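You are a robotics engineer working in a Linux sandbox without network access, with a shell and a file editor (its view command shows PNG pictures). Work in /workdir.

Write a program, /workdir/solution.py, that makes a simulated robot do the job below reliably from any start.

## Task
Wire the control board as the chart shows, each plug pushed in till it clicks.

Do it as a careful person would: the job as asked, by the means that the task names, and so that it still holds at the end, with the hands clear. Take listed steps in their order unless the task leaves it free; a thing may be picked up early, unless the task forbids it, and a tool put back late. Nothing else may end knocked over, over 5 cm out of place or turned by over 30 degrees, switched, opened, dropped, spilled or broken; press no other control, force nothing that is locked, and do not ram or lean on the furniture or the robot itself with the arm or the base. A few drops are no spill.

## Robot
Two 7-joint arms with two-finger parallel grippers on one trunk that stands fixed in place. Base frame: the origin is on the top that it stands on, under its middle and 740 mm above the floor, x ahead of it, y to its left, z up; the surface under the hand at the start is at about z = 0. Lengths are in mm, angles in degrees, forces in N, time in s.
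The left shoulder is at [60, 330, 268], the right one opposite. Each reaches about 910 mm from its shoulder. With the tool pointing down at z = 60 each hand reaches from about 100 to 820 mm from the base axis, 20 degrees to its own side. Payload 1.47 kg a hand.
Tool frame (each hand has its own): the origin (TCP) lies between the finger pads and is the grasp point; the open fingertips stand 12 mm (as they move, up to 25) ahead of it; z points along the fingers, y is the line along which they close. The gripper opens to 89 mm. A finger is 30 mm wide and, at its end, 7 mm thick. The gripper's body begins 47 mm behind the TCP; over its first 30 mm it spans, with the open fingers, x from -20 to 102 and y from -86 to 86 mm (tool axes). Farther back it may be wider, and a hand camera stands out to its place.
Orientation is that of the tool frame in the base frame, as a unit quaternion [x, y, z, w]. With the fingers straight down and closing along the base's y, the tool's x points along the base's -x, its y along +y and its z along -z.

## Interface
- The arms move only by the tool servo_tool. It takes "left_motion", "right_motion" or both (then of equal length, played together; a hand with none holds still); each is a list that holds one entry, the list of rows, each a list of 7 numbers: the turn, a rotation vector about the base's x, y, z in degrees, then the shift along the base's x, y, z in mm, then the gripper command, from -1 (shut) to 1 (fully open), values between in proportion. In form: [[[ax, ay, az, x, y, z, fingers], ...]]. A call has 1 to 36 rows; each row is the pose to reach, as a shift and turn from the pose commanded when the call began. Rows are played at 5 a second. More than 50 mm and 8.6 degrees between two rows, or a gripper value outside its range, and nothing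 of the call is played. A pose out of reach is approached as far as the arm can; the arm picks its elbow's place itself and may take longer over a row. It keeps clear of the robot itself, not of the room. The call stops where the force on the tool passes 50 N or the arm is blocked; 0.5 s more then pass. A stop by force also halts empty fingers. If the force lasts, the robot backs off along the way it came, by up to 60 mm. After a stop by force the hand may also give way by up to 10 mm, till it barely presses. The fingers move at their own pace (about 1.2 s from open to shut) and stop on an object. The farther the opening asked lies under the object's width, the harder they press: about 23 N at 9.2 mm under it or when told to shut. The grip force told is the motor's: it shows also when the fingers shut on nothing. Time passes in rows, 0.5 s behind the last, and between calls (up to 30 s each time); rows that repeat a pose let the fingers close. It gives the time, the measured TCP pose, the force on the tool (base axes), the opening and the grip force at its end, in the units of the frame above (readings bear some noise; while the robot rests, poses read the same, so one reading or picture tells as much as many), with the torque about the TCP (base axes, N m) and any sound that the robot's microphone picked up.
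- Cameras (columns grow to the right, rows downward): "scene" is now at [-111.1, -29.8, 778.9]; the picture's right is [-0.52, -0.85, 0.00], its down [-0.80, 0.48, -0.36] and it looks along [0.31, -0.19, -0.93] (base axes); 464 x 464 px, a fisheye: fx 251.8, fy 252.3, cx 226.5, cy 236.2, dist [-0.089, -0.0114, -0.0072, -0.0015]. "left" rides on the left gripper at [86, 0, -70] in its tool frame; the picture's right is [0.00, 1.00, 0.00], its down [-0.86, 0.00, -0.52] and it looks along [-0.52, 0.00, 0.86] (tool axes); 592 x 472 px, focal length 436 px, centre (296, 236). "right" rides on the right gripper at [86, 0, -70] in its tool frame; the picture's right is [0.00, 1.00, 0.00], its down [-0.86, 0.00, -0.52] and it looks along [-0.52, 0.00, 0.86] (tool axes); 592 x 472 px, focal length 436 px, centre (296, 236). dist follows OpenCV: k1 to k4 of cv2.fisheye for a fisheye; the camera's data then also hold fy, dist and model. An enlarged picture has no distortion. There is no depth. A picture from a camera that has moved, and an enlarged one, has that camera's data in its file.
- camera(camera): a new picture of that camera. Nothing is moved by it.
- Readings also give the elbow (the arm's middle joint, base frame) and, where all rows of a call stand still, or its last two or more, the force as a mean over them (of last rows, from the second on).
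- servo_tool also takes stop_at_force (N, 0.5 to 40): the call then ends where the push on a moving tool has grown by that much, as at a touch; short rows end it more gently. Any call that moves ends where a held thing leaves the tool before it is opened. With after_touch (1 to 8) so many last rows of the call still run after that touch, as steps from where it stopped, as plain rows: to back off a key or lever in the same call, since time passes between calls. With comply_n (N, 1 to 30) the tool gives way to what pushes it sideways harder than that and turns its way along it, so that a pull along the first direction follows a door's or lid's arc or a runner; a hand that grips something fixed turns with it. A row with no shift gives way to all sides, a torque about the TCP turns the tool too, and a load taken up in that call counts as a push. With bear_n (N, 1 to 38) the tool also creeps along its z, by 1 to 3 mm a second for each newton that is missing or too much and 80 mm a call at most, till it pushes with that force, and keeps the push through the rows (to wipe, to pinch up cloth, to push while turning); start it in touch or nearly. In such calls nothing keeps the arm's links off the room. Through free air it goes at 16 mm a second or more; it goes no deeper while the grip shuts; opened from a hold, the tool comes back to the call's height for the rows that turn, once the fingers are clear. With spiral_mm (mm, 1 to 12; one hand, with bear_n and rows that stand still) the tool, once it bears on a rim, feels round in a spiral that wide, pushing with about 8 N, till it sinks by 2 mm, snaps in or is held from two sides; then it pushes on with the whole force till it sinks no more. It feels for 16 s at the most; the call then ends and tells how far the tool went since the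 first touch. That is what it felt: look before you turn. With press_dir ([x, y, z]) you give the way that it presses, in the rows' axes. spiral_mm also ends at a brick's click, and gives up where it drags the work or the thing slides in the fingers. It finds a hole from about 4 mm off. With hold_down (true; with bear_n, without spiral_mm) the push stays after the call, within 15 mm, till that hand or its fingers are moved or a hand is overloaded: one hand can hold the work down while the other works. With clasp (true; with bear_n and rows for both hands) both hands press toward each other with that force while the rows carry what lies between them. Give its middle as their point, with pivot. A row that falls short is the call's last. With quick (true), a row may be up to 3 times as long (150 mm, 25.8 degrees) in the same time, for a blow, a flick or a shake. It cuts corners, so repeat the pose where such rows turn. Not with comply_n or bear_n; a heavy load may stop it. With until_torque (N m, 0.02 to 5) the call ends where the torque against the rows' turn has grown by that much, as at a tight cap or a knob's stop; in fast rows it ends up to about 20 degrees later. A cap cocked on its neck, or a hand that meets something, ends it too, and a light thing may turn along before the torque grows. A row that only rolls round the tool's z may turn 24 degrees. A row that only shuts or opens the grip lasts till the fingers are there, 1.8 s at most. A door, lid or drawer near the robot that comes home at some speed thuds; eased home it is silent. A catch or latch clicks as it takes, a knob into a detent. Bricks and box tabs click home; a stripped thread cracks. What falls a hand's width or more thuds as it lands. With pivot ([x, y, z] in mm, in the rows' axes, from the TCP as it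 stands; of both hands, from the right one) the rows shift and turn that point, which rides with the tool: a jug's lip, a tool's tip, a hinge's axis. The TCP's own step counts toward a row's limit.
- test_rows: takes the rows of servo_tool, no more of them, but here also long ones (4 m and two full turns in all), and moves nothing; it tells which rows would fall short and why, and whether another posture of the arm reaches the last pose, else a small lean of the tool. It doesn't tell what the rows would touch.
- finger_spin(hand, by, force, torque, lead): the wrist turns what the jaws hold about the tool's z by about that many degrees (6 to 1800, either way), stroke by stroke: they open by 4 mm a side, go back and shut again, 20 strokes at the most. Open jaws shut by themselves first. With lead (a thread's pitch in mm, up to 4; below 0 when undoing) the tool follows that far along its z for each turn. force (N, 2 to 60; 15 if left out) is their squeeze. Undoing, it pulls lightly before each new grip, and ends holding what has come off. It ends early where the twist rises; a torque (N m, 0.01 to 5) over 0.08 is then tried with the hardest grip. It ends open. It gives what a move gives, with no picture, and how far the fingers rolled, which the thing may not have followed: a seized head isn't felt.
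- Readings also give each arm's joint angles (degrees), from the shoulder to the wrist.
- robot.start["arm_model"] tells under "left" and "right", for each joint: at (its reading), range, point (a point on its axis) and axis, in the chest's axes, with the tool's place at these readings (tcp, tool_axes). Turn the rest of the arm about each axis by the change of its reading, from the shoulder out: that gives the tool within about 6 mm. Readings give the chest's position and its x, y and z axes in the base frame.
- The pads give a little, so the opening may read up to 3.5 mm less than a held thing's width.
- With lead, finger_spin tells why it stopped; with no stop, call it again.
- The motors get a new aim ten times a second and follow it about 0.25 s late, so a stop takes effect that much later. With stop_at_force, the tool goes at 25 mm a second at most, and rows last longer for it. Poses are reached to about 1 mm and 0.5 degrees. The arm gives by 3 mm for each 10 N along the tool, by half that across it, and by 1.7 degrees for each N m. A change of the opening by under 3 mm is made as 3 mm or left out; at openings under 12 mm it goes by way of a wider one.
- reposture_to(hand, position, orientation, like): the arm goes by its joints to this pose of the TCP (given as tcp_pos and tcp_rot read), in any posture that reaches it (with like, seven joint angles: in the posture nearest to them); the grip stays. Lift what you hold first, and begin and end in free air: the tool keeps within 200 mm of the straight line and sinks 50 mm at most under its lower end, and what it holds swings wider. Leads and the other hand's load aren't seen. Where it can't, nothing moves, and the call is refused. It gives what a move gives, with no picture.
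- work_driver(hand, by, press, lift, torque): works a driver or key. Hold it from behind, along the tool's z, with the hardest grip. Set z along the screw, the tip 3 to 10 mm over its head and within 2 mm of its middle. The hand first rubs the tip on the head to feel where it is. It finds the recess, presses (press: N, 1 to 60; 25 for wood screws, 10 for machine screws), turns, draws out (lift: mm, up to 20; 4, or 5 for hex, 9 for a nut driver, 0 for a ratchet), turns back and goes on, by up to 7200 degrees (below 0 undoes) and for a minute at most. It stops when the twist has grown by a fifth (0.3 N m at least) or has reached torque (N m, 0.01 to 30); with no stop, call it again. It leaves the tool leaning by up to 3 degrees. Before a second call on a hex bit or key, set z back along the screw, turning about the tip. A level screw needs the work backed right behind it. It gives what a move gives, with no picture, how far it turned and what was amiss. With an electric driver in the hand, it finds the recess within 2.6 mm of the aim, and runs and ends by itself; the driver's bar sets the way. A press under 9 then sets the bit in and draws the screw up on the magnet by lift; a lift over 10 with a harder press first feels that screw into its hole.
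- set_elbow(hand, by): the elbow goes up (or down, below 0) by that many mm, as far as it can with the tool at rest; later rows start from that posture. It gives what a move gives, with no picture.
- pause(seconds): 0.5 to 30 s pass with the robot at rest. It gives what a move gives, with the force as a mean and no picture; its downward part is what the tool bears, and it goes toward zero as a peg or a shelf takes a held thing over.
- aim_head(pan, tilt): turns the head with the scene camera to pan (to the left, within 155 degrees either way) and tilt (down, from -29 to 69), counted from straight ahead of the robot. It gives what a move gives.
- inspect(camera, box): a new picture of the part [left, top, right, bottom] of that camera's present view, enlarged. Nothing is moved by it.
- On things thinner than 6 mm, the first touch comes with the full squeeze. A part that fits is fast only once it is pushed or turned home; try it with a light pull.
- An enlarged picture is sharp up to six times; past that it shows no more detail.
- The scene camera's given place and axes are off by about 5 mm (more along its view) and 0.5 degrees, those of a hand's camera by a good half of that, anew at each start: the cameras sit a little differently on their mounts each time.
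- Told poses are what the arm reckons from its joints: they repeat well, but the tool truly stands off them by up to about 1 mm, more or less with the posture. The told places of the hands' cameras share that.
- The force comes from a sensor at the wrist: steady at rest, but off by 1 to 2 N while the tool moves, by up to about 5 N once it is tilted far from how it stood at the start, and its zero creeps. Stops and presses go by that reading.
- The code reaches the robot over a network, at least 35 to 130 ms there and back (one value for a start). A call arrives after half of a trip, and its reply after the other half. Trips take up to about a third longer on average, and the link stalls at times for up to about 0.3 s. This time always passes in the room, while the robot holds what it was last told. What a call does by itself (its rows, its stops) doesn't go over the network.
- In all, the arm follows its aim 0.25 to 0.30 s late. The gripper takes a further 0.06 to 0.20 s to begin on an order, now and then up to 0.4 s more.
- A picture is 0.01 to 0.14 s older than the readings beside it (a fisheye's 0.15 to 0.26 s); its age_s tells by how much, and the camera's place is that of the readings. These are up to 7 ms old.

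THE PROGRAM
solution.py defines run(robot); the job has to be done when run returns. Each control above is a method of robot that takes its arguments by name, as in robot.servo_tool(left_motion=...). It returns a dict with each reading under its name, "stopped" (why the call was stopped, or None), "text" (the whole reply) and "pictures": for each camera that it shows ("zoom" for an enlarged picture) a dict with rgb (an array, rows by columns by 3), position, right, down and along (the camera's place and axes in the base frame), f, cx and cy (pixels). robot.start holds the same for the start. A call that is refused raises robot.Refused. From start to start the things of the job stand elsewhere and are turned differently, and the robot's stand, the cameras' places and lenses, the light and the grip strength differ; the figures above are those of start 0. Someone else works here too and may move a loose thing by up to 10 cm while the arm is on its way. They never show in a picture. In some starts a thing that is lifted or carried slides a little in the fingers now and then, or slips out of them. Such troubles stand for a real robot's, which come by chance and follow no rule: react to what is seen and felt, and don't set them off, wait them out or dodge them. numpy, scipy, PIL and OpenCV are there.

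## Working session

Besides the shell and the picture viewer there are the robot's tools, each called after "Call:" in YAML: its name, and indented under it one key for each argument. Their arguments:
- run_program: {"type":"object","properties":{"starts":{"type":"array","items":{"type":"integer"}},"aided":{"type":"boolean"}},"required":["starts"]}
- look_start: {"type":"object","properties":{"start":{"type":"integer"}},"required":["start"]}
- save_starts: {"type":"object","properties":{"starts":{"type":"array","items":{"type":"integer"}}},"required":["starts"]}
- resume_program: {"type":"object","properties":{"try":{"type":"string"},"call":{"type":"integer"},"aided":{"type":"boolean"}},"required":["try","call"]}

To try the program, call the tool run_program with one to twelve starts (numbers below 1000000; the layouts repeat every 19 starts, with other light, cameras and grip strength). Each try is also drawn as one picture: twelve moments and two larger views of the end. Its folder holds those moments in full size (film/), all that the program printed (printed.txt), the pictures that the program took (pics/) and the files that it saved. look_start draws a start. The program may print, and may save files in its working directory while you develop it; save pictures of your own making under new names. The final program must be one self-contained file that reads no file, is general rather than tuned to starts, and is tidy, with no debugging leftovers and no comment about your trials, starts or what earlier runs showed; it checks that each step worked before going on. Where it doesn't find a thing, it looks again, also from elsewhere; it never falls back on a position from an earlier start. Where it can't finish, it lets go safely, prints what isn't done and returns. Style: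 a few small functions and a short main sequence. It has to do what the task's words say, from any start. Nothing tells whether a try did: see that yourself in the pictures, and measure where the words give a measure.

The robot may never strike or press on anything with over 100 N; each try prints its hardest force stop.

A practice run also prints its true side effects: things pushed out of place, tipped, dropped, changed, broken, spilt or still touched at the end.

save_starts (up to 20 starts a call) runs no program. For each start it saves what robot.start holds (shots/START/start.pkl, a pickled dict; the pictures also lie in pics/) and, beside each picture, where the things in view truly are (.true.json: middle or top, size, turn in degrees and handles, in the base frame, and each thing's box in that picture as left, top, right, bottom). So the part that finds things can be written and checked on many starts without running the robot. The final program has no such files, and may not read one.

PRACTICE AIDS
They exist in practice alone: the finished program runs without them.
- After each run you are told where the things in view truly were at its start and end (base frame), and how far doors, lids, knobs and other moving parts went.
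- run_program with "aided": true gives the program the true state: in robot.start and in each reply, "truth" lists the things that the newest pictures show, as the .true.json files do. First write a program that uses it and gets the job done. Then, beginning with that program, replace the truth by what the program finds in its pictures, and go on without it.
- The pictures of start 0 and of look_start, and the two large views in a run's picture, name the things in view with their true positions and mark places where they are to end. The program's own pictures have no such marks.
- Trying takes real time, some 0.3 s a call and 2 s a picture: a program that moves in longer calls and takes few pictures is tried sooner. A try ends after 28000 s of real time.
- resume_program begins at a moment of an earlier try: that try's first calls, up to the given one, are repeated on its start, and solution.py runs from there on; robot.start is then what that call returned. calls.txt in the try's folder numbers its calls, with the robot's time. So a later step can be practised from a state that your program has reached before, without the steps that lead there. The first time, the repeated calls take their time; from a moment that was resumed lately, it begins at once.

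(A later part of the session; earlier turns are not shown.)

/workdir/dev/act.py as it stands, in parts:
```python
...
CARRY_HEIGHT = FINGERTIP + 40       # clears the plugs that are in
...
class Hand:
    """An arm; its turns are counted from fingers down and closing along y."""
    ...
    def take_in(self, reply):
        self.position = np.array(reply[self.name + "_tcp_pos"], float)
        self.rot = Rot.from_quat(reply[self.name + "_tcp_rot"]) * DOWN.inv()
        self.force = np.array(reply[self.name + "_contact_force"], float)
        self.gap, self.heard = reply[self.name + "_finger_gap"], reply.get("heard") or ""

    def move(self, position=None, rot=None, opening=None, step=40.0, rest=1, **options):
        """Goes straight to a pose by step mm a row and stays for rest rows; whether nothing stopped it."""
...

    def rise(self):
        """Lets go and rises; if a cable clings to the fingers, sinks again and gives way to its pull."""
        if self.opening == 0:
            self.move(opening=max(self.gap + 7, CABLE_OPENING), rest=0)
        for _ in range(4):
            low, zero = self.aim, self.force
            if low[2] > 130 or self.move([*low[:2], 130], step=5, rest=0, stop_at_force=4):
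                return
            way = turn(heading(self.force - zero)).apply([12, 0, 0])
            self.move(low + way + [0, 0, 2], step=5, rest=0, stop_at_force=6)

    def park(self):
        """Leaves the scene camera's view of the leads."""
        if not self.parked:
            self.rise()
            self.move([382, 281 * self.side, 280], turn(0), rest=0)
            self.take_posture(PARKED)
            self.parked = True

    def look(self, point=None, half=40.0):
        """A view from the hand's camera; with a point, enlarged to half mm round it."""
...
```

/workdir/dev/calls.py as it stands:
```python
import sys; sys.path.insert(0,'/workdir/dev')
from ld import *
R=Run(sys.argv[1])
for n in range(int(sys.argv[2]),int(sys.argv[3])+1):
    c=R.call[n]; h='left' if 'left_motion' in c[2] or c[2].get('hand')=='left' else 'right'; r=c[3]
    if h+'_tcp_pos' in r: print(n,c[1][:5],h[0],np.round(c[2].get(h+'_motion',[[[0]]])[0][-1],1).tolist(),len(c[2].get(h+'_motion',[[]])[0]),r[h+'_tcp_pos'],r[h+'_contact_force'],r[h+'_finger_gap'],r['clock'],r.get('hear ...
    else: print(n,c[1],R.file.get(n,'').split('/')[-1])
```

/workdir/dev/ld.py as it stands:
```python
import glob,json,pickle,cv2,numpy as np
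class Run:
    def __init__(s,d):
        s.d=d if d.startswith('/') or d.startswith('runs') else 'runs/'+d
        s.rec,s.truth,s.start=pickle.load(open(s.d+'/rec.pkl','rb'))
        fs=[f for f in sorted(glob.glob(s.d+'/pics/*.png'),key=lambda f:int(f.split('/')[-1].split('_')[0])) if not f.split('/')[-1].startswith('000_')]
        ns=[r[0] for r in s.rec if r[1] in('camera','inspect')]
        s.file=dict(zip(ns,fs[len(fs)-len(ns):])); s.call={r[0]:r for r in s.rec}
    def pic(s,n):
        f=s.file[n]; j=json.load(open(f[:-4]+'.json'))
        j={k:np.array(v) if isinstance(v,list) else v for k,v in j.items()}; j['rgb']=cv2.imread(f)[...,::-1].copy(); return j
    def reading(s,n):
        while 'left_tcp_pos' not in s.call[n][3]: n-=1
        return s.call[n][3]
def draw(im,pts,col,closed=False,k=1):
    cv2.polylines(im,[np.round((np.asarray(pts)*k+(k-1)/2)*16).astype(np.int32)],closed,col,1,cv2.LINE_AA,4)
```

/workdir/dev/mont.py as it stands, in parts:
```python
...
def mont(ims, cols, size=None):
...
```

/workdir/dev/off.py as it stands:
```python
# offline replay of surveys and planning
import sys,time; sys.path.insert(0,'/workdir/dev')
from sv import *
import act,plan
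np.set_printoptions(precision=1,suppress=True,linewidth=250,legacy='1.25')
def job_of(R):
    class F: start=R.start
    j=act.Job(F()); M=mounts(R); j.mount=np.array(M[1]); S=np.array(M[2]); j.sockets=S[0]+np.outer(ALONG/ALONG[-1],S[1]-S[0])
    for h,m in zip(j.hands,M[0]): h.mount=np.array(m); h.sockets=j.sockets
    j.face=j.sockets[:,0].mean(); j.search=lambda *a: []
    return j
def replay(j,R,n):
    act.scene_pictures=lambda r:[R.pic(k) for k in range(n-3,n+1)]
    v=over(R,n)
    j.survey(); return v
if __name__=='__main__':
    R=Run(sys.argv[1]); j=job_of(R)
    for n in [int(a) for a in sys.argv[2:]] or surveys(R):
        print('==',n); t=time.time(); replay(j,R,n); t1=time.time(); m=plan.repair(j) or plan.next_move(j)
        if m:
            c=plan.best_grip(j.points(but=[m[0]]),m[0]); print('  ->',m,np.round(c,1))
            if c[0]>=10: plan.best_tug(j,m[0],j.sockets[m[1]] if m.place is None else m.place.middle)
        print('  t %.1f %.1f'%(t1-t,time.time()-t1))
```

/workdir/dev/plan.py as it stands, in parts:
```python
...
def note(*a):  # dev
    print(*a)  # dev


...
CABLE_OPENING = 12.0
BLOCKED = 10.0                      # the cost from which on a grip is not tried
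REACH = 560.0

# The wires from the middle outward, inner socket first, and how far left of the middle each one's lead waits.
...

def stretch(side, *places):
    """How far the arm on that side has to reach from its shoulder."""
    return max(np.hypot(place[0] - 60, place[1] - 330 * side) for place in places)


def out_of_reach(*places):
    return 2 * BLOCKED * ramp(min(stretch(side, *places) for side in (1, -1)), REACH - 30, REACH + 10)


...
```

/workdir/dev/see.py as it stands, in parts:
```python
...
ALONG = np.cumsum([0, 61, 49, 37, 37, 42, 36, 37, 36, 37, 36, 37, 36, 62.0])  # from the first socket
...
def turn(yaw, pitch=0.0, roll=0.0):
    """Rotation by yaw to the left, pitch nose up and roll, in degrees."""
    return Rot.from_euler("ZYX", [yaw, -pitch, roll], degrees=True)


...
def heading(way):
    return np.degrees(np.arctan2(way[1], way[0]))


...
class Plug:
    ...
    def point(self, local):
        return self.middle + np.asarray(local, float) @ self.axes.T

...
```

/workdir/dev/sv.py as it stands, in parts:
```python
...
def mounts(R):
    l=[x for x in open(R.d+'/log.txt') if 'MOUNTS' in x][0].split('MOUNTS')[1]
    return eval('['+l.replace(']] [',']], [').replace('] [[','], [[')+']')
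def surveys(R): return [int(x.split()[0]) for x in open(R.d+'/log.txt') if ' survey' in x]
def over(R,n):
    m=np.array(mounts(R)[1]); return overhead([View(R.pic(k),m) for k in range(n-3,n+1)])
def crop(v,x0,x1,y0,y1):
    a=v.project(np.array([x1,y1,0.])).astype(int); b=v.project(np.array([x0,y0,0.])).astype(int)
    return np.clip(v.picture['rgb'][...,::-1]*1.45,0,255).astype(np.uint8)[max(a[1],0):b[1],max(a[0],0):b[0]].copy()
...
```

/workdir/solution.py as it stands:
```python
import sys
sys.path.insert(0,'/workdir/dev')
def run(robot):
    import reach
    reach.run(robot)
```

```bash
cd /workdir; cp dev/final_022.py solution.py; python3 - <<'E'
import pickle,re,collections
o=pickle.load(open('runs/024_start68/reach.pkl','rb'))
c=collections.Counter(re.sub(r'[\d.]+','N',v)[:200] for v in o.values())
for k,n in c.most_common(6): print(n,k)
for y in (130,230,330,430):
    print('y',y,' yaw -150 -120 -90 -45 0 45 90 120 150')
    for x in (90,130,170,210,250,300):
        print('   ',x,*['.' if 'short' not in o[x,y,w] or o[x,y,w].startswith(('all','every','no row')) else 'X' for w in (-150,-120,-90,-45,0,45,90,120,150)])
E
```

```text
135 every row is in reach
46 left hand would fall short: row N, N, N (row N: the arm would meet the robot's body; short by N mm and N degrees; no clear posture reaches the last pose from here)
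9 left hand would fall short: row N, N, N (row N: the arm would meet the robot's body; short by N mm and N degrees; no clear posture reaches the last pose from here; it does with the tool turned by [-N,
7 left hand would fall short: row N, N, N (row N: the arm would meet the robot's body; short by N mm and N degrees; no clear posture reaches the last pose from here; it does with the tool turned by [N, 
5 left hand would fall short: row N, N (row N: the arm would meet the robot's body; short by N mm and N degrees; no clear posture reaches the last pose from here; it does with the tool turned by [N, N, 
4 left hand would fall short: row N, N, N (row N: joint N, N at its end (N is at the shoulder); short by N mm and N degrees; another posture of the arm reaches the last pose)
y 130  yaw -150 -120 -90 -45 0 45 90 120 150
    90 . . . . . . . . .
    130 . . . . . . . . .
    170 . . . . . . . . .
    210 . . . . . . . . .
    250 . . . . . . . . .
    300 . . . . . . . . .
y 230  yaw -150 -120 -90 -45 0 45 90 120 150
    90 X X X X X X X X X
    130 X X X X X X X X X
    170 X X . X . X . . .
    210 . . . . . . . . .
    250 . . . . . . . . .
    300 . . . . . . . . .
y 330  yaw -150 -120 -90 -45 0 45 90 120 150
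    90 X X X X X X X X X
    130 X X X X X X X X X
    170 X X X X X X X X X
    210 . . X . X . X . .
    250 . . . . . . . . .
    300 . . . . . . . . .
y 430  yaw -150 -120 -90 -45 0 45 90 120 150
    90 X X X X X X X X X
    130 X X X X X X X X X
    170 X . . X . X . X X
    210 X X X . . X . . .
    250 X . . . . . . . .
    300 X . . . . . . . .
```

```bash
cd /workdir; python3 - <<'E'
import glob
d='runs/022_start68'
calls=[l.split() for l in open(d+'/calls.txt')]
ns=[int(c[0]) for c in calls if c[3] in('camera','inspect')]
fs=[int(f.split('/')[-1].split('_')[0]) for f in glob.glob(d+'/pics/*.png')]; fs=sorted(f for f in fs if f)
m=dict(zip(fs[len(fs)-len(ns):],ns)); print(len(fs),len(ns),m[498],m[533],m[551])
for c in calls[m[533]-1:m[551]]: print(*c,end='; ')
E
cat > dev/resume.py <<'E'
# goes on from a parked moment of an earlier try, with the mounts of a logged run of the same start
import sys; sys.path.insert(0,'/workdir/dev')
import numpy as np, act, shim
from ld import Run
from sv import mounts
def go(robot,logged,rounds=80,hook=None):
    R=Run('/workdir/runs/'+logged); now=robot.start; M=mounts(R); act.ROUNDS=rounds
    def measure(j):
        S=np.array(M[2]); j.sockets=S[0]+np.outer(act.ALONG/act.ALONG[-1],S[1]-S[0]); j.face=j.sockets[:,0].mean(); j.mount=np.array(M[1])
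        r=j.robot.pause(seconds=0.5)
        for h,m in zip(j.hands,M[0]):
            h.mount=np.array(m); h.sockets=j.sockets; h.take_in(r); h.aim,h.aim_rot,h.opening,h.parked=h.position,h.rot,h.gap,True
        act.note('MOUNTS',*M)
    act.Job.measure=measure
    class Rb:
        start=R.start; Refused=robot.Refused
        def __getattr__(s,k): return getattr(robot,k)
    if hook: hook(act)
    shim.go(Rb(),act)
E
cat > solution.py <<'E'
import sys
sys.path.insert(0,'/workdir/dev')
def hook(act):
    rise=act.Hand.rise
    def r(h):
        rise(h); h.look()
    act.Hand.rise=r
def run(robot):
    import resume
    resume.go(robot,'023_start68',1,hook)
E
```

```text
493 493 456 490 508
490 737.3 s inspect; 491 745.8 s servo_tool; 492 747.2 s servo_tool; 493 750.7 s servo_tool; 494 751.9 s servo_tool; 495 752.9 s servo_tool; 496 755.1 s servo_tool; 497 757.9 s servo_tool; 498 758.8 s servo_tool; 499 761.0 s servo_tool; 500 762.0 s servo_tool; 501 766.8 s servo_tool; 502 768.8 s servo_tool; 503 769.6 s reposture_to; 504 769.7 s camera; 505 769.8 s inspect; 506 769.8 s inspect; 507 769.9 s inspect; 508 770.0 s inspect; 
```

Call:
resume_program:
  try: "runs/022_start68"
  call: 490

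```text
start 68: the program ran to its end; ended at 772 s after 25 calls; force stops 0; side effects: none; picture: runs/025_start68/film.png
truly, at the start (base frame, mm): blue network lead middle [258.0, 236.0, 3.0]; blue network plug middle [331.0, 289.0, 6.0], turned -67.0 degrees; blue network plug middle [349.0, 251.0, 6.0], turned -67.0 degrees; orange lamp lead middle [281.0, 159.0, 3.0]; orange lamp plug middle [367.0, 191.0, 6.0], turned -84.0 degrees; orange lamp plug middle [369.0, 148.0, 6.0], turned -84.0 degrees; yellow bus lead middle [228.0, 26.0, 3.0]; yellow bus plug middle [313.0, 55.0, 6.0], turned -84.0 degrees; yellow bus plug middle [318.0, 13.0, 6.0], turned -85.0 degrees; yellow bus lead middle [304.0, 69.0, 3.0]; yellow bus plug middle [394.0, 62.0, 6.0], turned -108.0 degrees; yellow bus plug middle [380.0, 22.0, 6.0], turned -108.0 degrees; yellow bus lead middle [278.0, -57.0, 3.0]; yellow bus plug middle [365.0, -38.0, 6.0], turned -91.0 degrees; yellow bus plug middle [365.0, -80.0, 6.0], turned -91.0 degrees; yellow bus lead middle [233.0, -168.0, 3.0]
truly, at the end (base frame, mm): blue network lead middle [265.0, 325.0, 3.0]; blue network plug middle [353.0, 307.0, 6.0], turned -89.0 degrees; orange lamp lead middle [285.0, 232.0, 3.0]; orange lamp plug middle [374.0, 256.0, 6.0], turned -85.0 degrees; orange lamp plug middle [372.0, 215.0, 6.0], turned -88.0 degrees; yellow bus lead middle [353.0, -24.0, 20.0]; yellow bus plug middle [438.0, 30.0, 27.0], turned -91.0 degrees; yellow bus plug middle [438.0, -80.0, 27.0], turned -90.0 degrees; yellow bus lead middle [338.0, 60.0, 11.0]; yellow bus plug middle [358.0, 137.0, 6.0], turned -49.0 degrees; yellow bus plug middle [426.0, 107.0, 10.0], turned -39.0 degrees; yellow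 bus lead middle [354.0, -62.0, 14.0]; yellow bus plug middle [438.0, -7.0, 27.0], turned -89.0 degrees; yellow bus plug middle [438.0, -116.0, 27.0], turned -90.0 degrees; yellow bus lead middle [354.0, -98.0, 16.0]; yellow bus plug middle [438.0, -43.0, 27.0], turned -90.0 degrees
  25 unwired [(0, 2), (1, 3), (4, 5)]
real 36 cpu 9
```

```bash
cd /workdir; cp dev/final_022.py solution.py; cut -c1-230 runs/025_start68/log.txt; python3 dev/calls.py runs/025_start68 7 20; python3 - <<'E'
import sys; sys.path.insert(0,'dev')
from sv import *
R=Run('runs/025_start68'); s=surveys(R)
ims=[cv2.resize(crop(over(R,n),200,480,-60,300),(590,472)) for n in s]
n=[k for k,c in R.call.items() if c[1]=='camera' and c[2]['camera']!='scene'][0]
ims.insert(1,cv2.resize(R.pic(n)['rgb'][...,::-1],(590,472)))
cv2.imwrite('dev/v.png',mont(ims,3))
E
```

```text
   1 MOUNTS [[0.107, -0.602, 0.222, 0.041, -0.032, 0.147], [0.11, 1.296, -1.571, 0.522, 0.263, -0.219]] [1.308, 0.484, 10.871, -0.129, 0.023, -0.384] [[450.29, 292.15, 27.0], [452.92, -251.13, 27.0]]
   6 survey
   6   seen (351,348,4)-(350,307,1)/3 (371,214,1)-(373,256,5)/3 6-9/5 7-10/7 8-11/6 12-13/7 (388,159,81)-(438,134,84)/3 [] 14
   6   options {}
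   6 JOB yellow[438.6, 134.6, 6.0, 84.0, -0.0, 0.0]/0.95 -> 5 None cost 30.0 back 7
   6   tug (9.2, Tug(grip=array([376.8,  94.2,   2. ]), yaw=72.08818099930293, shift=array([-53.6,  59.4,   0. ]), twist=-70.0, aloft=True))
   9   down [376.7  94.2  25.5] [ 0.3 -0.3  0. ]
  11   shut [376.7  94.3  25.4] [ 0.  -0.2 -0.1] 3.2
  25 survey
  25   seen (351,348,4)-(350,307,0)/3 (371,214,2)-(373,256,5)/4 6-9/4 7-10/7 8-11/6 12-13/7 (358,136,40)-(430,107,51)/4 [] 14
Not wired: RADIO NET to CONTROLLER NET
Not wired: LAMP IN to CONTROLLER LAMP
Not wired: CONTROLLER BUS to DRIVER 1 IN
  25 unwired [(0, 2), (1, 3), (4, 5)]
real 36 cpu 9
7 servo l [-0.6, 0.2, 72.5, -5.5, -187.2, -129.7, -0.7] 10 [377.0, 93.9, 149.8] [-0.4, 0.4, 0.0] 11.9 746.8  
8 servo l [0.0, 0.0, 0.0, 0.0, 0.0, -60.0, -0.7] 4 [376.3, 94.2, 90.1] [-0.4, 0.5, 0.2] 11.9 748.2  
9 servo l [0.0, 0.0, 0.0, 0.0, 0.0, -64.7, -0.7] 14 [376.7, 94.2, 25.5] [-0.1, 0.2, 0.2] 11.9 751.6  
10 servo l [0.0, 0.0, 0.0, 0.0, 0.0, 0.0, -1.0] 1 [376.7, 94.3, 25.4] [-0.2, 0.4, 0.2] 3.2 752.9  
11 servo l [0.0, 0.0, 0.0, 0.0, 0.0, 0.0, -1.0] 2 [376.7, 94.3, 25.4] [-0.4, 0.3, 0.1] 3.2 753.9  
12 servo l [0.0, 0.0, 0.0, 0.0, 0.0, 39.7, -1.0] 8 [376.7, 94.4, 65.0] [-0.7, 0.5, -0.3] 3.2 756.1  
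13 servo l [0.0, 0.0, -70.0, -53.6, 59.4, 0.0, -1.0] 16 [322.7, 152.8, 65.5] [0.1, -0.3, 0.1] 3.2 759.9  
14 servo l [0.0, 0.0, 0.0, 0.0, 0.0, 0.0, -1.0] 1 [323.0, 152.8, 65.7] [-0.1, -0.2, -0.1] 3.2 760.8  
15 servo l [0.0, 0.0, 0.0, 0.0, 0.0, -37.0, -1.0] 8 [323.1, 153.2, 28.0] [-0.2, 0.0, 0.3] 3.2 763.0  
16 servo l [0.0, 0.0, 0.0, 0.0, 0.0, 0.0, -0.7] 1 [323.2, 153.2, 27.9] [-0.6, 0.2, 0.3] 12.2 764.0  
17 servo l [0.0, 0.0, 0.0, 0.0, 0.0, 102.0, -0.7] 21 [322.8, 153.2, 130.0] [-0.3, 0.4, 0.4] 11.9 768.8  
18 camera 558_left.png
19 servo l [0.0, 0.0, -2.1, 58.8, 127.4, 150.0, -0.7] 6 [381.5, 281.2, 280.8] [-0.4, 0.5, 0.7] 11.9 770.7  
20 repos l [0] 0 [381.8, 281.6, 280.3] [-0.5, 0.3, 0.5] 11.9 771.6  
```

View /workdir/dev/v.png

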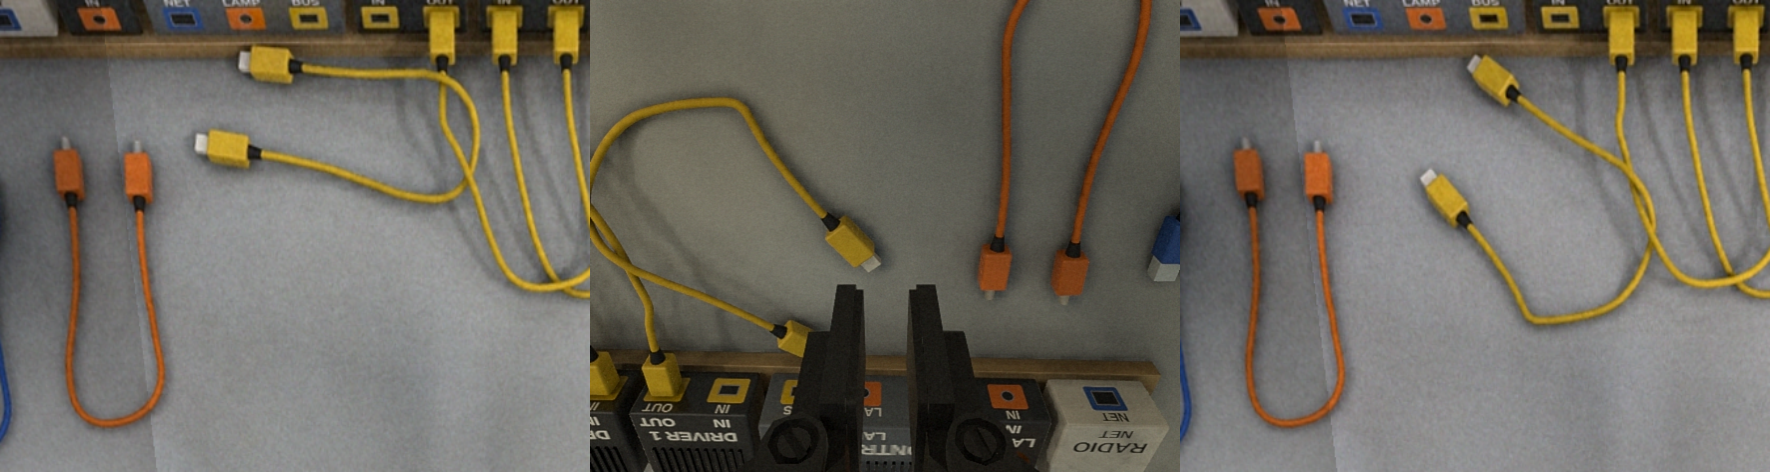

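```bash
cd /workdir; python3 - <<'E'
exec(open('/dev/null').read())
def sub(path,pairs):
    s=open(path).read()
    for a,b in pairs:
        assert s.count(a)==1,(path,a,s.count(a))
        s=s.replace(a,b)
    open(path,'w').write(s)
def between(path,a,b):
    s=open(path).read(); i=s.index(a); return s[i:s.index(b,i)] if b else s[i:]
P='dev/plan.py'
sub(P,[("REACH = 560.0\n","REACH = 560.0                       # from a shoulder\nTOO_NEAR = 180.0\n"),
(between(P,'def stretch(','def out_of_reach'),'''def stretch(side, *places):
    """How far the arm on that side has to reach; a place too near its shoulder counts as too far."""
    distances = [np.hypot(place[0] - 60, place[1] - 330 * side) for place in places]
    return max(*distances, REACH + 3 * (TOO_NEAR - min(distances)))


''')])
P='dev/act.py'
sub(P,[(between(P,'    def rise(self):','    def park(self):'),'''    def rise(self):
        """Lets go and rises, opening wider on the way; if a cable holds the fingers, sinks and gives way to it."""
        if self.opening == 0:
            self.move(opening=max(self.gap + 7, CABLE_OPENING), rest=0)
        narrow = self.opening
        for _ in range(4):
            low, zero = self.aim, self.force
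            stages = [(z, opening) for z, opening in ((CARRY_HEIGHT, narrow), (130, 45)) if z > low[2] + 1]
            if all(self.move([*low[:2], z], None, opening, step=5, rest=0, stop_at_force=4) for z, opening in stages):
                return
            way = turn(heading(self.force - zero)).apply([12, 0, 0])
            self.move(low + way + [0, 0, 2], None, narrow, step=5, rest=0, stop_at_force=6)

''')])
E
cat > dev/sub.py <<'E'
def sub(path,pairs):
    s=open(path).read()
    for a,b in pairs:
        assert s.count(a)==1,(path,a,s.count(a))
        s=s.replace(a,b)
    open(path,'w').write(s)
def between(path,a,b):
    s=open(path).read(); i=s.index(a); return s[i:s.index(b,i)] if b else s[i:]
E
cat > solution.py <<'E'
import sys
sys.path.insert(0,'/workdir/dev')
def run(robot):
    import resume
    resume.go(robot,'023_start68',22)
E
```

```text
(no output)
```

Call:
resume_program:
  try: "runs/022_start68"
  call: 508

```text
start 68: the program ran to its end; ended at 1200 s after 262 calls; force stops 0; side effects: none; picture: runs/026_start68/film.png
truly, at the start (base frame, mm): blue network lead middle [258.0, 236.0, 3.0]; blue network plug middle [331.0, 289.0, 6.0], turned -67.0 degrees; blue network plug middle [349.0, 251.0, 6.0], turned -67.0 degrees; orange lamp lead middle [281.0, 159.0, 3.0]; orange lamp plug middle [367.0, 191.0, 6.0], turned -84.0 degrees; orange lamp plug middle [369.0, 148.0, 6.0], turned -84.0 degrees; yellow bus lead middle [228.0, 26.0, 3.0]; yellow bus plug middle [313.0, 55.0, 6.0], turned -84.0 degrees; yellow bus plug middle [318.0, 13.0, 6.0], turned -85.0 degrees; yellow bus lead middle [304.0, 69.0, 3.0]; yellow bus plug middle [394.0, 62.0, 6.0], turned -108.0 degrees; yellow bus plug middle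 [380.0, 22.0, 6.0], turned -108.0 degrees; yellow bus lead middle [278.0, -57.0, 3.0]; yellow bus plug middle [365.0, -38.0, 6.0], turned -91.0 degrees; yellow bus plug middle [365.0, -80.0, 6.0], turned -91.0 degrees; yellow bus lead middle [233.0, -168.0, 3.0]
truly, at the end (base frame, mm): blue network lead middle [265.0, 326.0, 3.0]; blue network plug middle [354.0, 348.0, 6.0], turned -86.0 degrees; blue network plug middle [354.0, 308.0, 6.0], turned -90.0 degrees; orange lamp lead middle [289.0, 190.0, 3.0]; orange lamp plug middle [364.0, 241.0, 6.0], turned -65.0 degrees; orange lamp plug middle [374.0, 213.0, 6.0], turned -64.0 degrees; yellow bus lead middle [353.0, -22.0, 26.0]; yellow bus plug middle [438.0, 30.0, 28.0], turned -90.0 degrees; yellow bus plug middle [438.0, -80.0, 27.0], turned -90.0 degrees; yellow bus lead middle [173.0, 300.0, 5.0]; yellow bus plug middle [274.0, 260.0, 7.0], turned -149.0 degrees; yellow bus plug middle [140.0, 193.0, 6.0], turned -170.0 degrees; yellow bus lead middle [354.0, -62.0, 14.0]; yellow bus plug middle [438.0, -7.0, 27.0], turned -89.0 degrees; yellow bus plug middle [438.0, -116.0, 27.0], turned -90.0 degrees; yellow bus lead middle [354.0, -98.0, 16.0]
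 262 unwired [(0, 2), (1, 3), (4, 5)]
real 316 cpu 114
```

Call:
resume_program:
  try: "runs/023_start68"
  call: 646

```text
start 68: the program ran to its end; ended at 1598 s after 463 calls; force stops 0; side effects: none; picture: runs/027_start68/film.png
truly, at the start (base frame, mm): blue network lead middle [258.0, 236.0, 3.0]; blue network plug middle [331.0, 289.0, 6.0], turned -67.0 degrees; blue network plug middle [349.0, 251.0, 6.0], turned -67.0 degrees; orange lamp lead middle [281.0, 159.0, 3.0]; orange lamp plug middle [367.0, 191.0, 6.0], turned -84.0 degrees; orange lamp plug middle [369.0, 148.0, 6.0], turned -84.0 degrees; yellow bus lead middle [228.0, 26.0, 3.0]; yellow bus plug middle [313.0, 55.0, 6.0], turned -84.0 degrees; yellow bus plug middle [318.0, 13.0, 6.0], turned -85.0 degrees; yellow bus lead middle [304.0, 69.0, 3.0]; yellow bus plug middle [394.0, 62.0, 6.0], turned -108.0 degrees; yellow bus plug middle [380.0, 22.0, 6.0], turned -108.0 degrees; yellow bus lead middle [278.0, -57.0, 3.0]; yellow bus plug middle [365.0, -38.0, 6.0], turned -91.0 degrees; yellow bus plug middle [365.0, -80.0, 6.0], turned -91.0 degrees; yellow bus lead middle [233.0, -168.0, 3.0]
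truly, at the end (base frame, mm): blue network lead middle [265.0, 323.0, 3.0]; blue network plug middle [355.0, 347.0, 6.0], turned -85.0 degrees; blue network plug middle [353.0, 306.0, 6.0], turned -88.0 degrees; orange lamp lead middle [285.0, 234.0, 3.0]; orange lamp plug middle [374.0, 256.0, 6.0], turned -86.0 degrees; orange lamp plug middle [371.0, 216.0, 6.0], turned -89.0 degrees; yellow bus lead middle [353.0, -25.0, 18.0]; yellow bus plug middle [438.0, 30.0, 27.0], turned -90.0 degrees; yellow bus plug middle [438.0, -80.0, 27.0], turned -90.0 degrees; yellow bus lead middle [372.0, 62.0, 14.0]; yellow bus plug middle [375.0, 145.0, 7.0], turned -173.0 degrees; yellow bus plug middle [426.0, 100.0, 8.0], turned 87.0 degrees; yellow bus lead middle [354.0, -61.0, 14.0]; yellow bus plug middle [438.0, -7.0, 27.0], turned -89.0 degrees; yellow bus plug middle [438.0, -115.0, 27.0], turned -91.0 degrees; yellow bus lead middle [353.0, -99.0, 16.0]
 463 unwired [(0, 2), (1, 3), (4, 5)]
real 366 cpu 81
```

```bash
cd /workdir; cp dev/final_022.py solution.py; for d in runs/026_start68 runs/027_start68; do echo == $d; grep "JOB\|tug\|SETBACK\|close\|shut\|MISS\|CLICK\|pop" $d/log.txt | cut -c1-175 | head -42; done
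```

```text
== runs/026_start68
   6 JOB yellow[149.3, 267.0, 6.0, -129.7, -0.0, 0.0]/0.95 -> 5 None cost 31.8 back 7
   6   tug (31.3, Tug(grip=array([174.4, 298.3,   3.3]), yaw=-127.63810493805593, shift=array([  41.9, -101.7,    0. ]), twist=70.0, aloft=True))
   8 SETBACK out of reach
  16 JOB yellow[149.2, 266.9, 6.0, -129.5, -0.0, 0.0]/0.96 -> 5 None cost 31.7 back 7
  16   tug (32.3, Tug(grip=array([182.8, 309.1,   2. ]), yaw=-122.22087534039068, shift=array([ 51.3, -97.3,   0. ]), twist=70.0, aloft=True))
  18 SETBACK out of reach
  26 JOB yellow[149.2, 266.9, 6.0, -129.4, -0.0, 0.0]/0.96 -> 5 None cost 31.6 back 7
  26   tug (36.6, Tug(grip=array([175.5, 298.8,   3.3]), yaw=-127.43903143740609, shift=array([  42.2, -101.6,    0. ]), twist=70.0, aloft=True))
  28 SETBACK out of reach
  36 JOB yellow[149.3, 267.0, 6.0, -129.5, -0.0, -0.0]/0.96 -> 5 None cost 31.7 back 7
  36   tug (38.0, Tug(grip=array([183.9, 310.1,   2. ]), yaw=-121.88821950504848, shift=array([ 51.8, -97. ,   0. ]), twist=70.0, aloft=True))
  38 SETBACK out of reach
  46 JOB yellow[149.3, 266.9, 6.0, -129.6, -0.0, -0.0]/0.96 -> 5 None cost 31.8 back 7
  46   tug (42.4, Tug(grip=array([174.6, 298.4,   3.3]), yaw=-125.6769037116251, shift=array([  45.3, -100.2,    0. ]), twist=70.0, aloft=True))
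  48 SETBACK out of reach
  56 JOB yellow[149.2, 266.9, 6.0, -130.0, -0.0, 0.0]/0.96 -> 5 None cost 32.0 back 7
  56   tug (43.4, Tug(grip=array([183.7, 313.3,   2. ]), yaw=-121.13794135190514, shift=array([ 53.1, -96.3,   0. ]), twist=70.0, aloft=True))
  58 SETBACK out of reach
  66 JOB yellow[149.2, 267.0, 6.0, -129.5, -0.0, -0.0]/0.95 -> 5 None cost 31.7 back 7
  66   tug (43.4, Tug(grip=array([192., 330.,   2.]), yaw=-114.81616063724417, shift=array([   9.9, -109.6,    0. ]), twist=70.0, aloft=True))
  68 SETBACK out of reach
  76 JOB yellow[149.2, 267.0, 6.0, -129.1, -0.0, -0.0]/0.96 -> 5 None cost 31.5 back 7
  76   tug (44.6, Tug(grip=array([284. , 373.4,   2. ]), yaw=-31.28697360737362, shift=array([-28.6, -47. ,   0. ]), twist=0, aloft=False))
  81   shut [283.9 373.1  25.7] [ 0.1  0.  -0.1] 3.2
  95 JOB yellow[135.6, 219.5, 6.0, -119.7, -0.0, 0.0]/0.96 -> 5 None cost 19.2 back 7
  95   tug (24.0, Tug(grip=array([306.1, 276.9,   3.3]), yaw=-103.94692756039044, shift=array([-52.9, -15.2,   0. ]), twist=70.0, aloft=True))
 102   close yellow[135.6, 219.5, 6.0, -119.7, -0.0, 0.0]/0.96 0.88 yellow[132.9, 220.0, 5.3, -119.7, -0.7, 1.3]/0.78
 103 SETBACK out of reach
 111 JOB yellow[135.7, 219.4, 6.0, -119.3, -0.0, 0.0]/0.97 -> 5 None cost 24.5 back 7
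 111   tug (27.7, Tug(grip=array([165.7, 277.9,   2. ]), yaw=-113.27371746145009, shift=array([ 27.6, -11.9,   0. ]), twist=70.0, aloft=True))
 113 SETBACK out of reach
 121 JOB yellow[135.7, 219.6, 6.0, -119.5, -0.0, 0.0]/0.98 -> 5 None cost 24.6 back 7
 121   tug (28.7, Tug(grip=array([156.2, 255.2,   3.3]), yaw=-120.39776995940949, shift=array([55. , -0.4,  0. ]), twist=70.0, aloft=True))
 123 SETBACK out of reach
 131 JOB yellow[135.7, 219.4, 6.0, -119.5, -0.0, 0.0]/0.98 -> 5 None cost 24.6 back 7
 131   tug (29.0, Tug(grip=array([160.7, 266.5,   2. ]), yaw=-114.45245111460527, shift=array([54.7,  5.3,  0. ]), twist=70.0, aloft=True))
 133 SETBACK out of reach
 141 JOB yellow[135.7, 219.5, 6.0, -119.3, -0.0, 0.0]/0.96 -> 5 None cost 24.5 back 7
 141   tug (29.5, Tug(grip=array([306.3, 276.9,   3.3]), yaw=-104.28919488500203, shift=array([-53.3,  13.6,   0. ]), twist=70.0, aloft=True))
 146   shut [305.9 277.1  25.3] [-0.3  0.2  0.5] 2.9
 160 JOB yellow[139.8, 192.9, 6.0, -79.9, -0.0, 0.0]/1.00 -> 5 None cost 13.4 back 7
 160   tug (27.2, Tug(grip=array([133.1, 234. ,   3.3]), yaw=-78.1728080822277, shift=array([78.3, 16.4,  0. ]), twist=70.0, aloft=True))
== runs/027_start68
   6 JOB yellow[419.8, 76.5, 6.0, -19.5, 0.0, -0.0]/1.00 -> 5 None cost 0.0 back 7
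  13   close yellow[419.8, 76.5, 6.0, -19.5, 0.0, -0.0]/1.00 1.0 yellow[417.3, 75.9, 8.8, -20.9, 0.3, -13.3]/0.71
  17   shut [410.8  78.2  28.6] [-0.1  0.   0.3] 11.9
Looking again: the fingers did not shut on it
  17 SETBACK the fingers did not shut on it
  27 JOB yellow[420.0, 77.7, 6.0, -19.3, 0.0, -0.0]/1.00 -> 5 None cost 5.5 back 7
  34   close yellow[420.0, 77.7, 6.0, -19.3, 0.0, -0.0]/1.00 1.0 yellow[417.3, 77.5, 9.4, -20.0, 1.2, -15.6]/0.77
  38   shut [411.1  79.8  29.4] [ 0.2  0.  -0.5] 11.9
Looking again: the fingers did not shut on it
  38 SETBACK the fingers did not shut on it
  48 JOB yellow[420.1, 79.0, 6.0, -18.7, 0.0, -0.0]/1.00 -> 5 None cost 11.0 back 7
  48   tug (5.8, Tug(grip=array([355.9,  45.8,   2. ]), yaw=77.98204952758485, shift=array([-28.5,  -9.3,   0. ]), twist=0, aloft=False))
  54   shut [355.8  45.7  29.4] [-0.2  0.3  1. ] 0.0
Looking again: the fingers did not shut on it
  54 SETBACK the fingers did not shut on it
  64 JOB yellow[428.1, 86.2, 6.0, -19.5, 0.0, 0.0]/0.99 -> 5 None cost 5.8 back 10
  71   close yellow[428.1, 86.2, 6.0, -19.5, 0.0, 0.0]/0.99 0.98 yellow[426.8, 86.3, 8.3, -20.1, 3.1, -12.0]/0.61
  75   shut [417.4  89.5  28.5] [-0.2  0.  -0.4] 11.9
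Looking again: the fingers did not shut on it
  75 SETBACK the fingers did not shut on it
  85 JOB yellow[428.1, 86.2, 6.0, -18.5, 0.0, 0.0]/0.99 -> 5 None cost 11.3 back 10
  85   tug
  92   close yellow[428.1, 86.2, 6.0, -18.5, 0.0, 0.0]/0.99 0.99 yellow[426.8, 86.3, 8.5, -18.8, 2.5, -12.5]/0.55
  96   shut [417.2  89.9  28.3] [-0.1  0.2  0.1] 11.9
Looking again: the fingers did not shut on it
  96 SETBACK the fingers did not shut on it
 106 JOB yellow[428.2, 87.1, 6.0, -17.1, 0.0, 0.0]/0.99 -> 5 None cost 11.3 back 10
 106   tug
 113   close yellow[428.2, 87.1, 6.0, -17.1, 0.0, 0.0]/0.99 0.99 yellow[426.7, 87.1, 8.4, -17.7, 3.0, -12.8]/0.46
 117   shut [416.9  89.9  28.2] [ 0.2 -0.2 -0.1] 11.9
Looking again: the fingers did not shut on it
 117 SETBACK the fingers did not shut on it
 127 JOB yellow[428.1, 87.1, 6.0, -17.4, 0.0, 0.0]/1.00 -> 5 None cost 16.8 back 10
 127   tug
 134   close yellow[428.1, 87.1, 6.0, -17.4, 0.0, 0.0]/1.00 0.98 yellow[426.7, 87.3, 8.5, -16.6, 2.8, -12.4]/0.55
 138   shut [417.   90.6  28.7] [-0.2 -0.4 -0.1] 11.9
Looking again: the fingers did not shut on it
 138 SETBACK the fingers did not shut on it
 148 JOB yellow[428.1, 88.3, 6.0, -15.7, 0.0, 0.0]/0.99 -> 5 None cost 22.3 back 10
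 148   tug
 155   close yellow[428.1, 88.3, 6.0, -15.7, 0.0, 0.0]/0.99 0.99 yellow[426.4, 88.4, 8.8, -15.3, 2.9, -13.2]/0.56
 159   shut [417.   91.1  28.5] [ 0.2 -0.3 -0.2] 11.9
```

```bash
cd /workdir; cat > dev/xs.py <<'E'
# collects crossings between loose leads at the first survey and when plugging begins
import sys,glob,pickle; sys.path.insert(0,'/workdir/dev')
from off import *
plan.note=act.note=lambda *a:0
def line(p): return np.r_[[p.point([20,0,0])],p.course,[p.mate.point([20,0,0])]][:,:2]
def cross(a,b):
    u,v=np.diff(a,axis=0)[:,None],np.diff(b,axis=0)[None]; w=b[None,:-1]-a[:-1,None]
    c=lambda p,q:p[...,0]*q[...,1]-p[...,1]*q[...,0]
    d=c(u,v)+1e-12; s,t=c(w,v)/d,c(w,u)/d
    return [(i,j,a[i]+s[i,j]*u[i,0]) for i,j in zip(*np.nonzero((s>=0)&(s<1)&(t>=0)&(t<1)))]
if __name__=='__main__':
  out=[]
  for d in sorted(glob.glob('runs/02[01]_start*'))[int(sys.argv[1])::2]:
    R=Run(d)
    if len(R.rec)<50: continue
    j=job_of(R); S=surveys(R)
    first=[int(l.split()[0]) for l in open(d+'/log.txt') if 'JOB' in l and ' None cost' in l][0]
    row=[]
    for n in (S[0],first):
        j.plugs=[]; v=replay(j,R,n); L=sorted([p for i,p in enumerate(j.plugs) if p.mate in j.plugs[i:]],key=lambda p:-p.middle[1]-p.mate.middle[1]); r=[]
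        for a in range(len(L)):
            for b in range(a+1,len(L)):
                X=cross(line(L[a]),line(L[b]))
                if X: r.append(f'{a}{b}:{len(X)}')
                for i,k,p in X: out.append((d,n,a,b,i,k,p,line(L[a]),line(L[b])))
        row.append(r)
    print(d,int(d.split('start')[1])%19,row,flush=True)
  pickle.dump(out,open(f'/tmp/xs{sys.argv[1]}.pkl','wb'))
E
export OMP_NUM_THREADS=1; python3 dev/xs.py 0 > /tmp/x0 & python3 dev/xs.py 1 > /tmp/x1; wait; cat /tmp/x0 /tmp/x1 | sort -k2 -n
```

```text
runs/020_start38 0 [['01:2'], ['01:2', '34:2']]
runs/020_start39 1 [['12:2'], ['12:4']]
runs/020_start40 2 [[], ['23:2']]
runs/020_start41 3 [['45:1'], []]
runs/020_start42 4 [['12:2', '34:2', '45:1'], ['12:2', '45:2']]
runs/021_start43 5 [['34:2'], ['34:2']]
runs/020_start44 6 [['23:2'], ['23:2']]
runs/020_start45 7 [['23:2'], []]
runs/020_start46 8 [['01:2'], ['12:2']]
runs/020_start47 9 [[], []]
runs/021_start48 10 [['56:1'], ['56:2']]
runs/021_start49 11 [['23:1'], ['23:2']]
runs/021_start50 12 [['01:4', '45:2'], ['12:2', '45:2']]
runs/021_start51 13 [['01:1'], ['01:4']]
runs/021_start52 14 [['34:6'], ['34:2']]
runs/021_start53 15 [['23:2'], ['23:2']]
runs/021_start54 16 [['23:2'], ['56:2']]
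runs/021_start55 17 [[], []]
runs/021_start56 18 [[], []]
```

```bash
cd /workdir && ls dev | head -100 && wc -l solution.py dev/see.py dev/plan.py dev/act.py && diff solution.py dev/final_022.py && echo same
```

```text
__pycache__
act.py
act_021.py
act_dp.py
act_old.py
base.py
build.py
calls.py
e1.py
e2.py
ex.pkl
ex.py
final.py
final_022.py
firsts.py
flip.py
geo.py
h_a.png
h_b.png
h_c.png
kin.py
lay.py
ld.py
m1.png
m2.png
mont.py
off.py
plan.py
plan_021.py
plan_dp.py
q1.py
q2.py
q3.py
reach.py
resume.py
rod.py
see.py
see_021.py
see_dp.py
see_old.py
shim.py
solution_shim.py
sub.py
sum.sh
sv.py
sv2.py
t1.py
t2.py
t3.py
t4.py
t5.py
t6.py
v.png
v0.png
v1.py
v2.png
v2.py
v3.py
v4.py
xs.py
  1148 solution.py
   422 dev/see.py
   270 dev/plan.py
   482 dev/act.py
  2322 total
same
```

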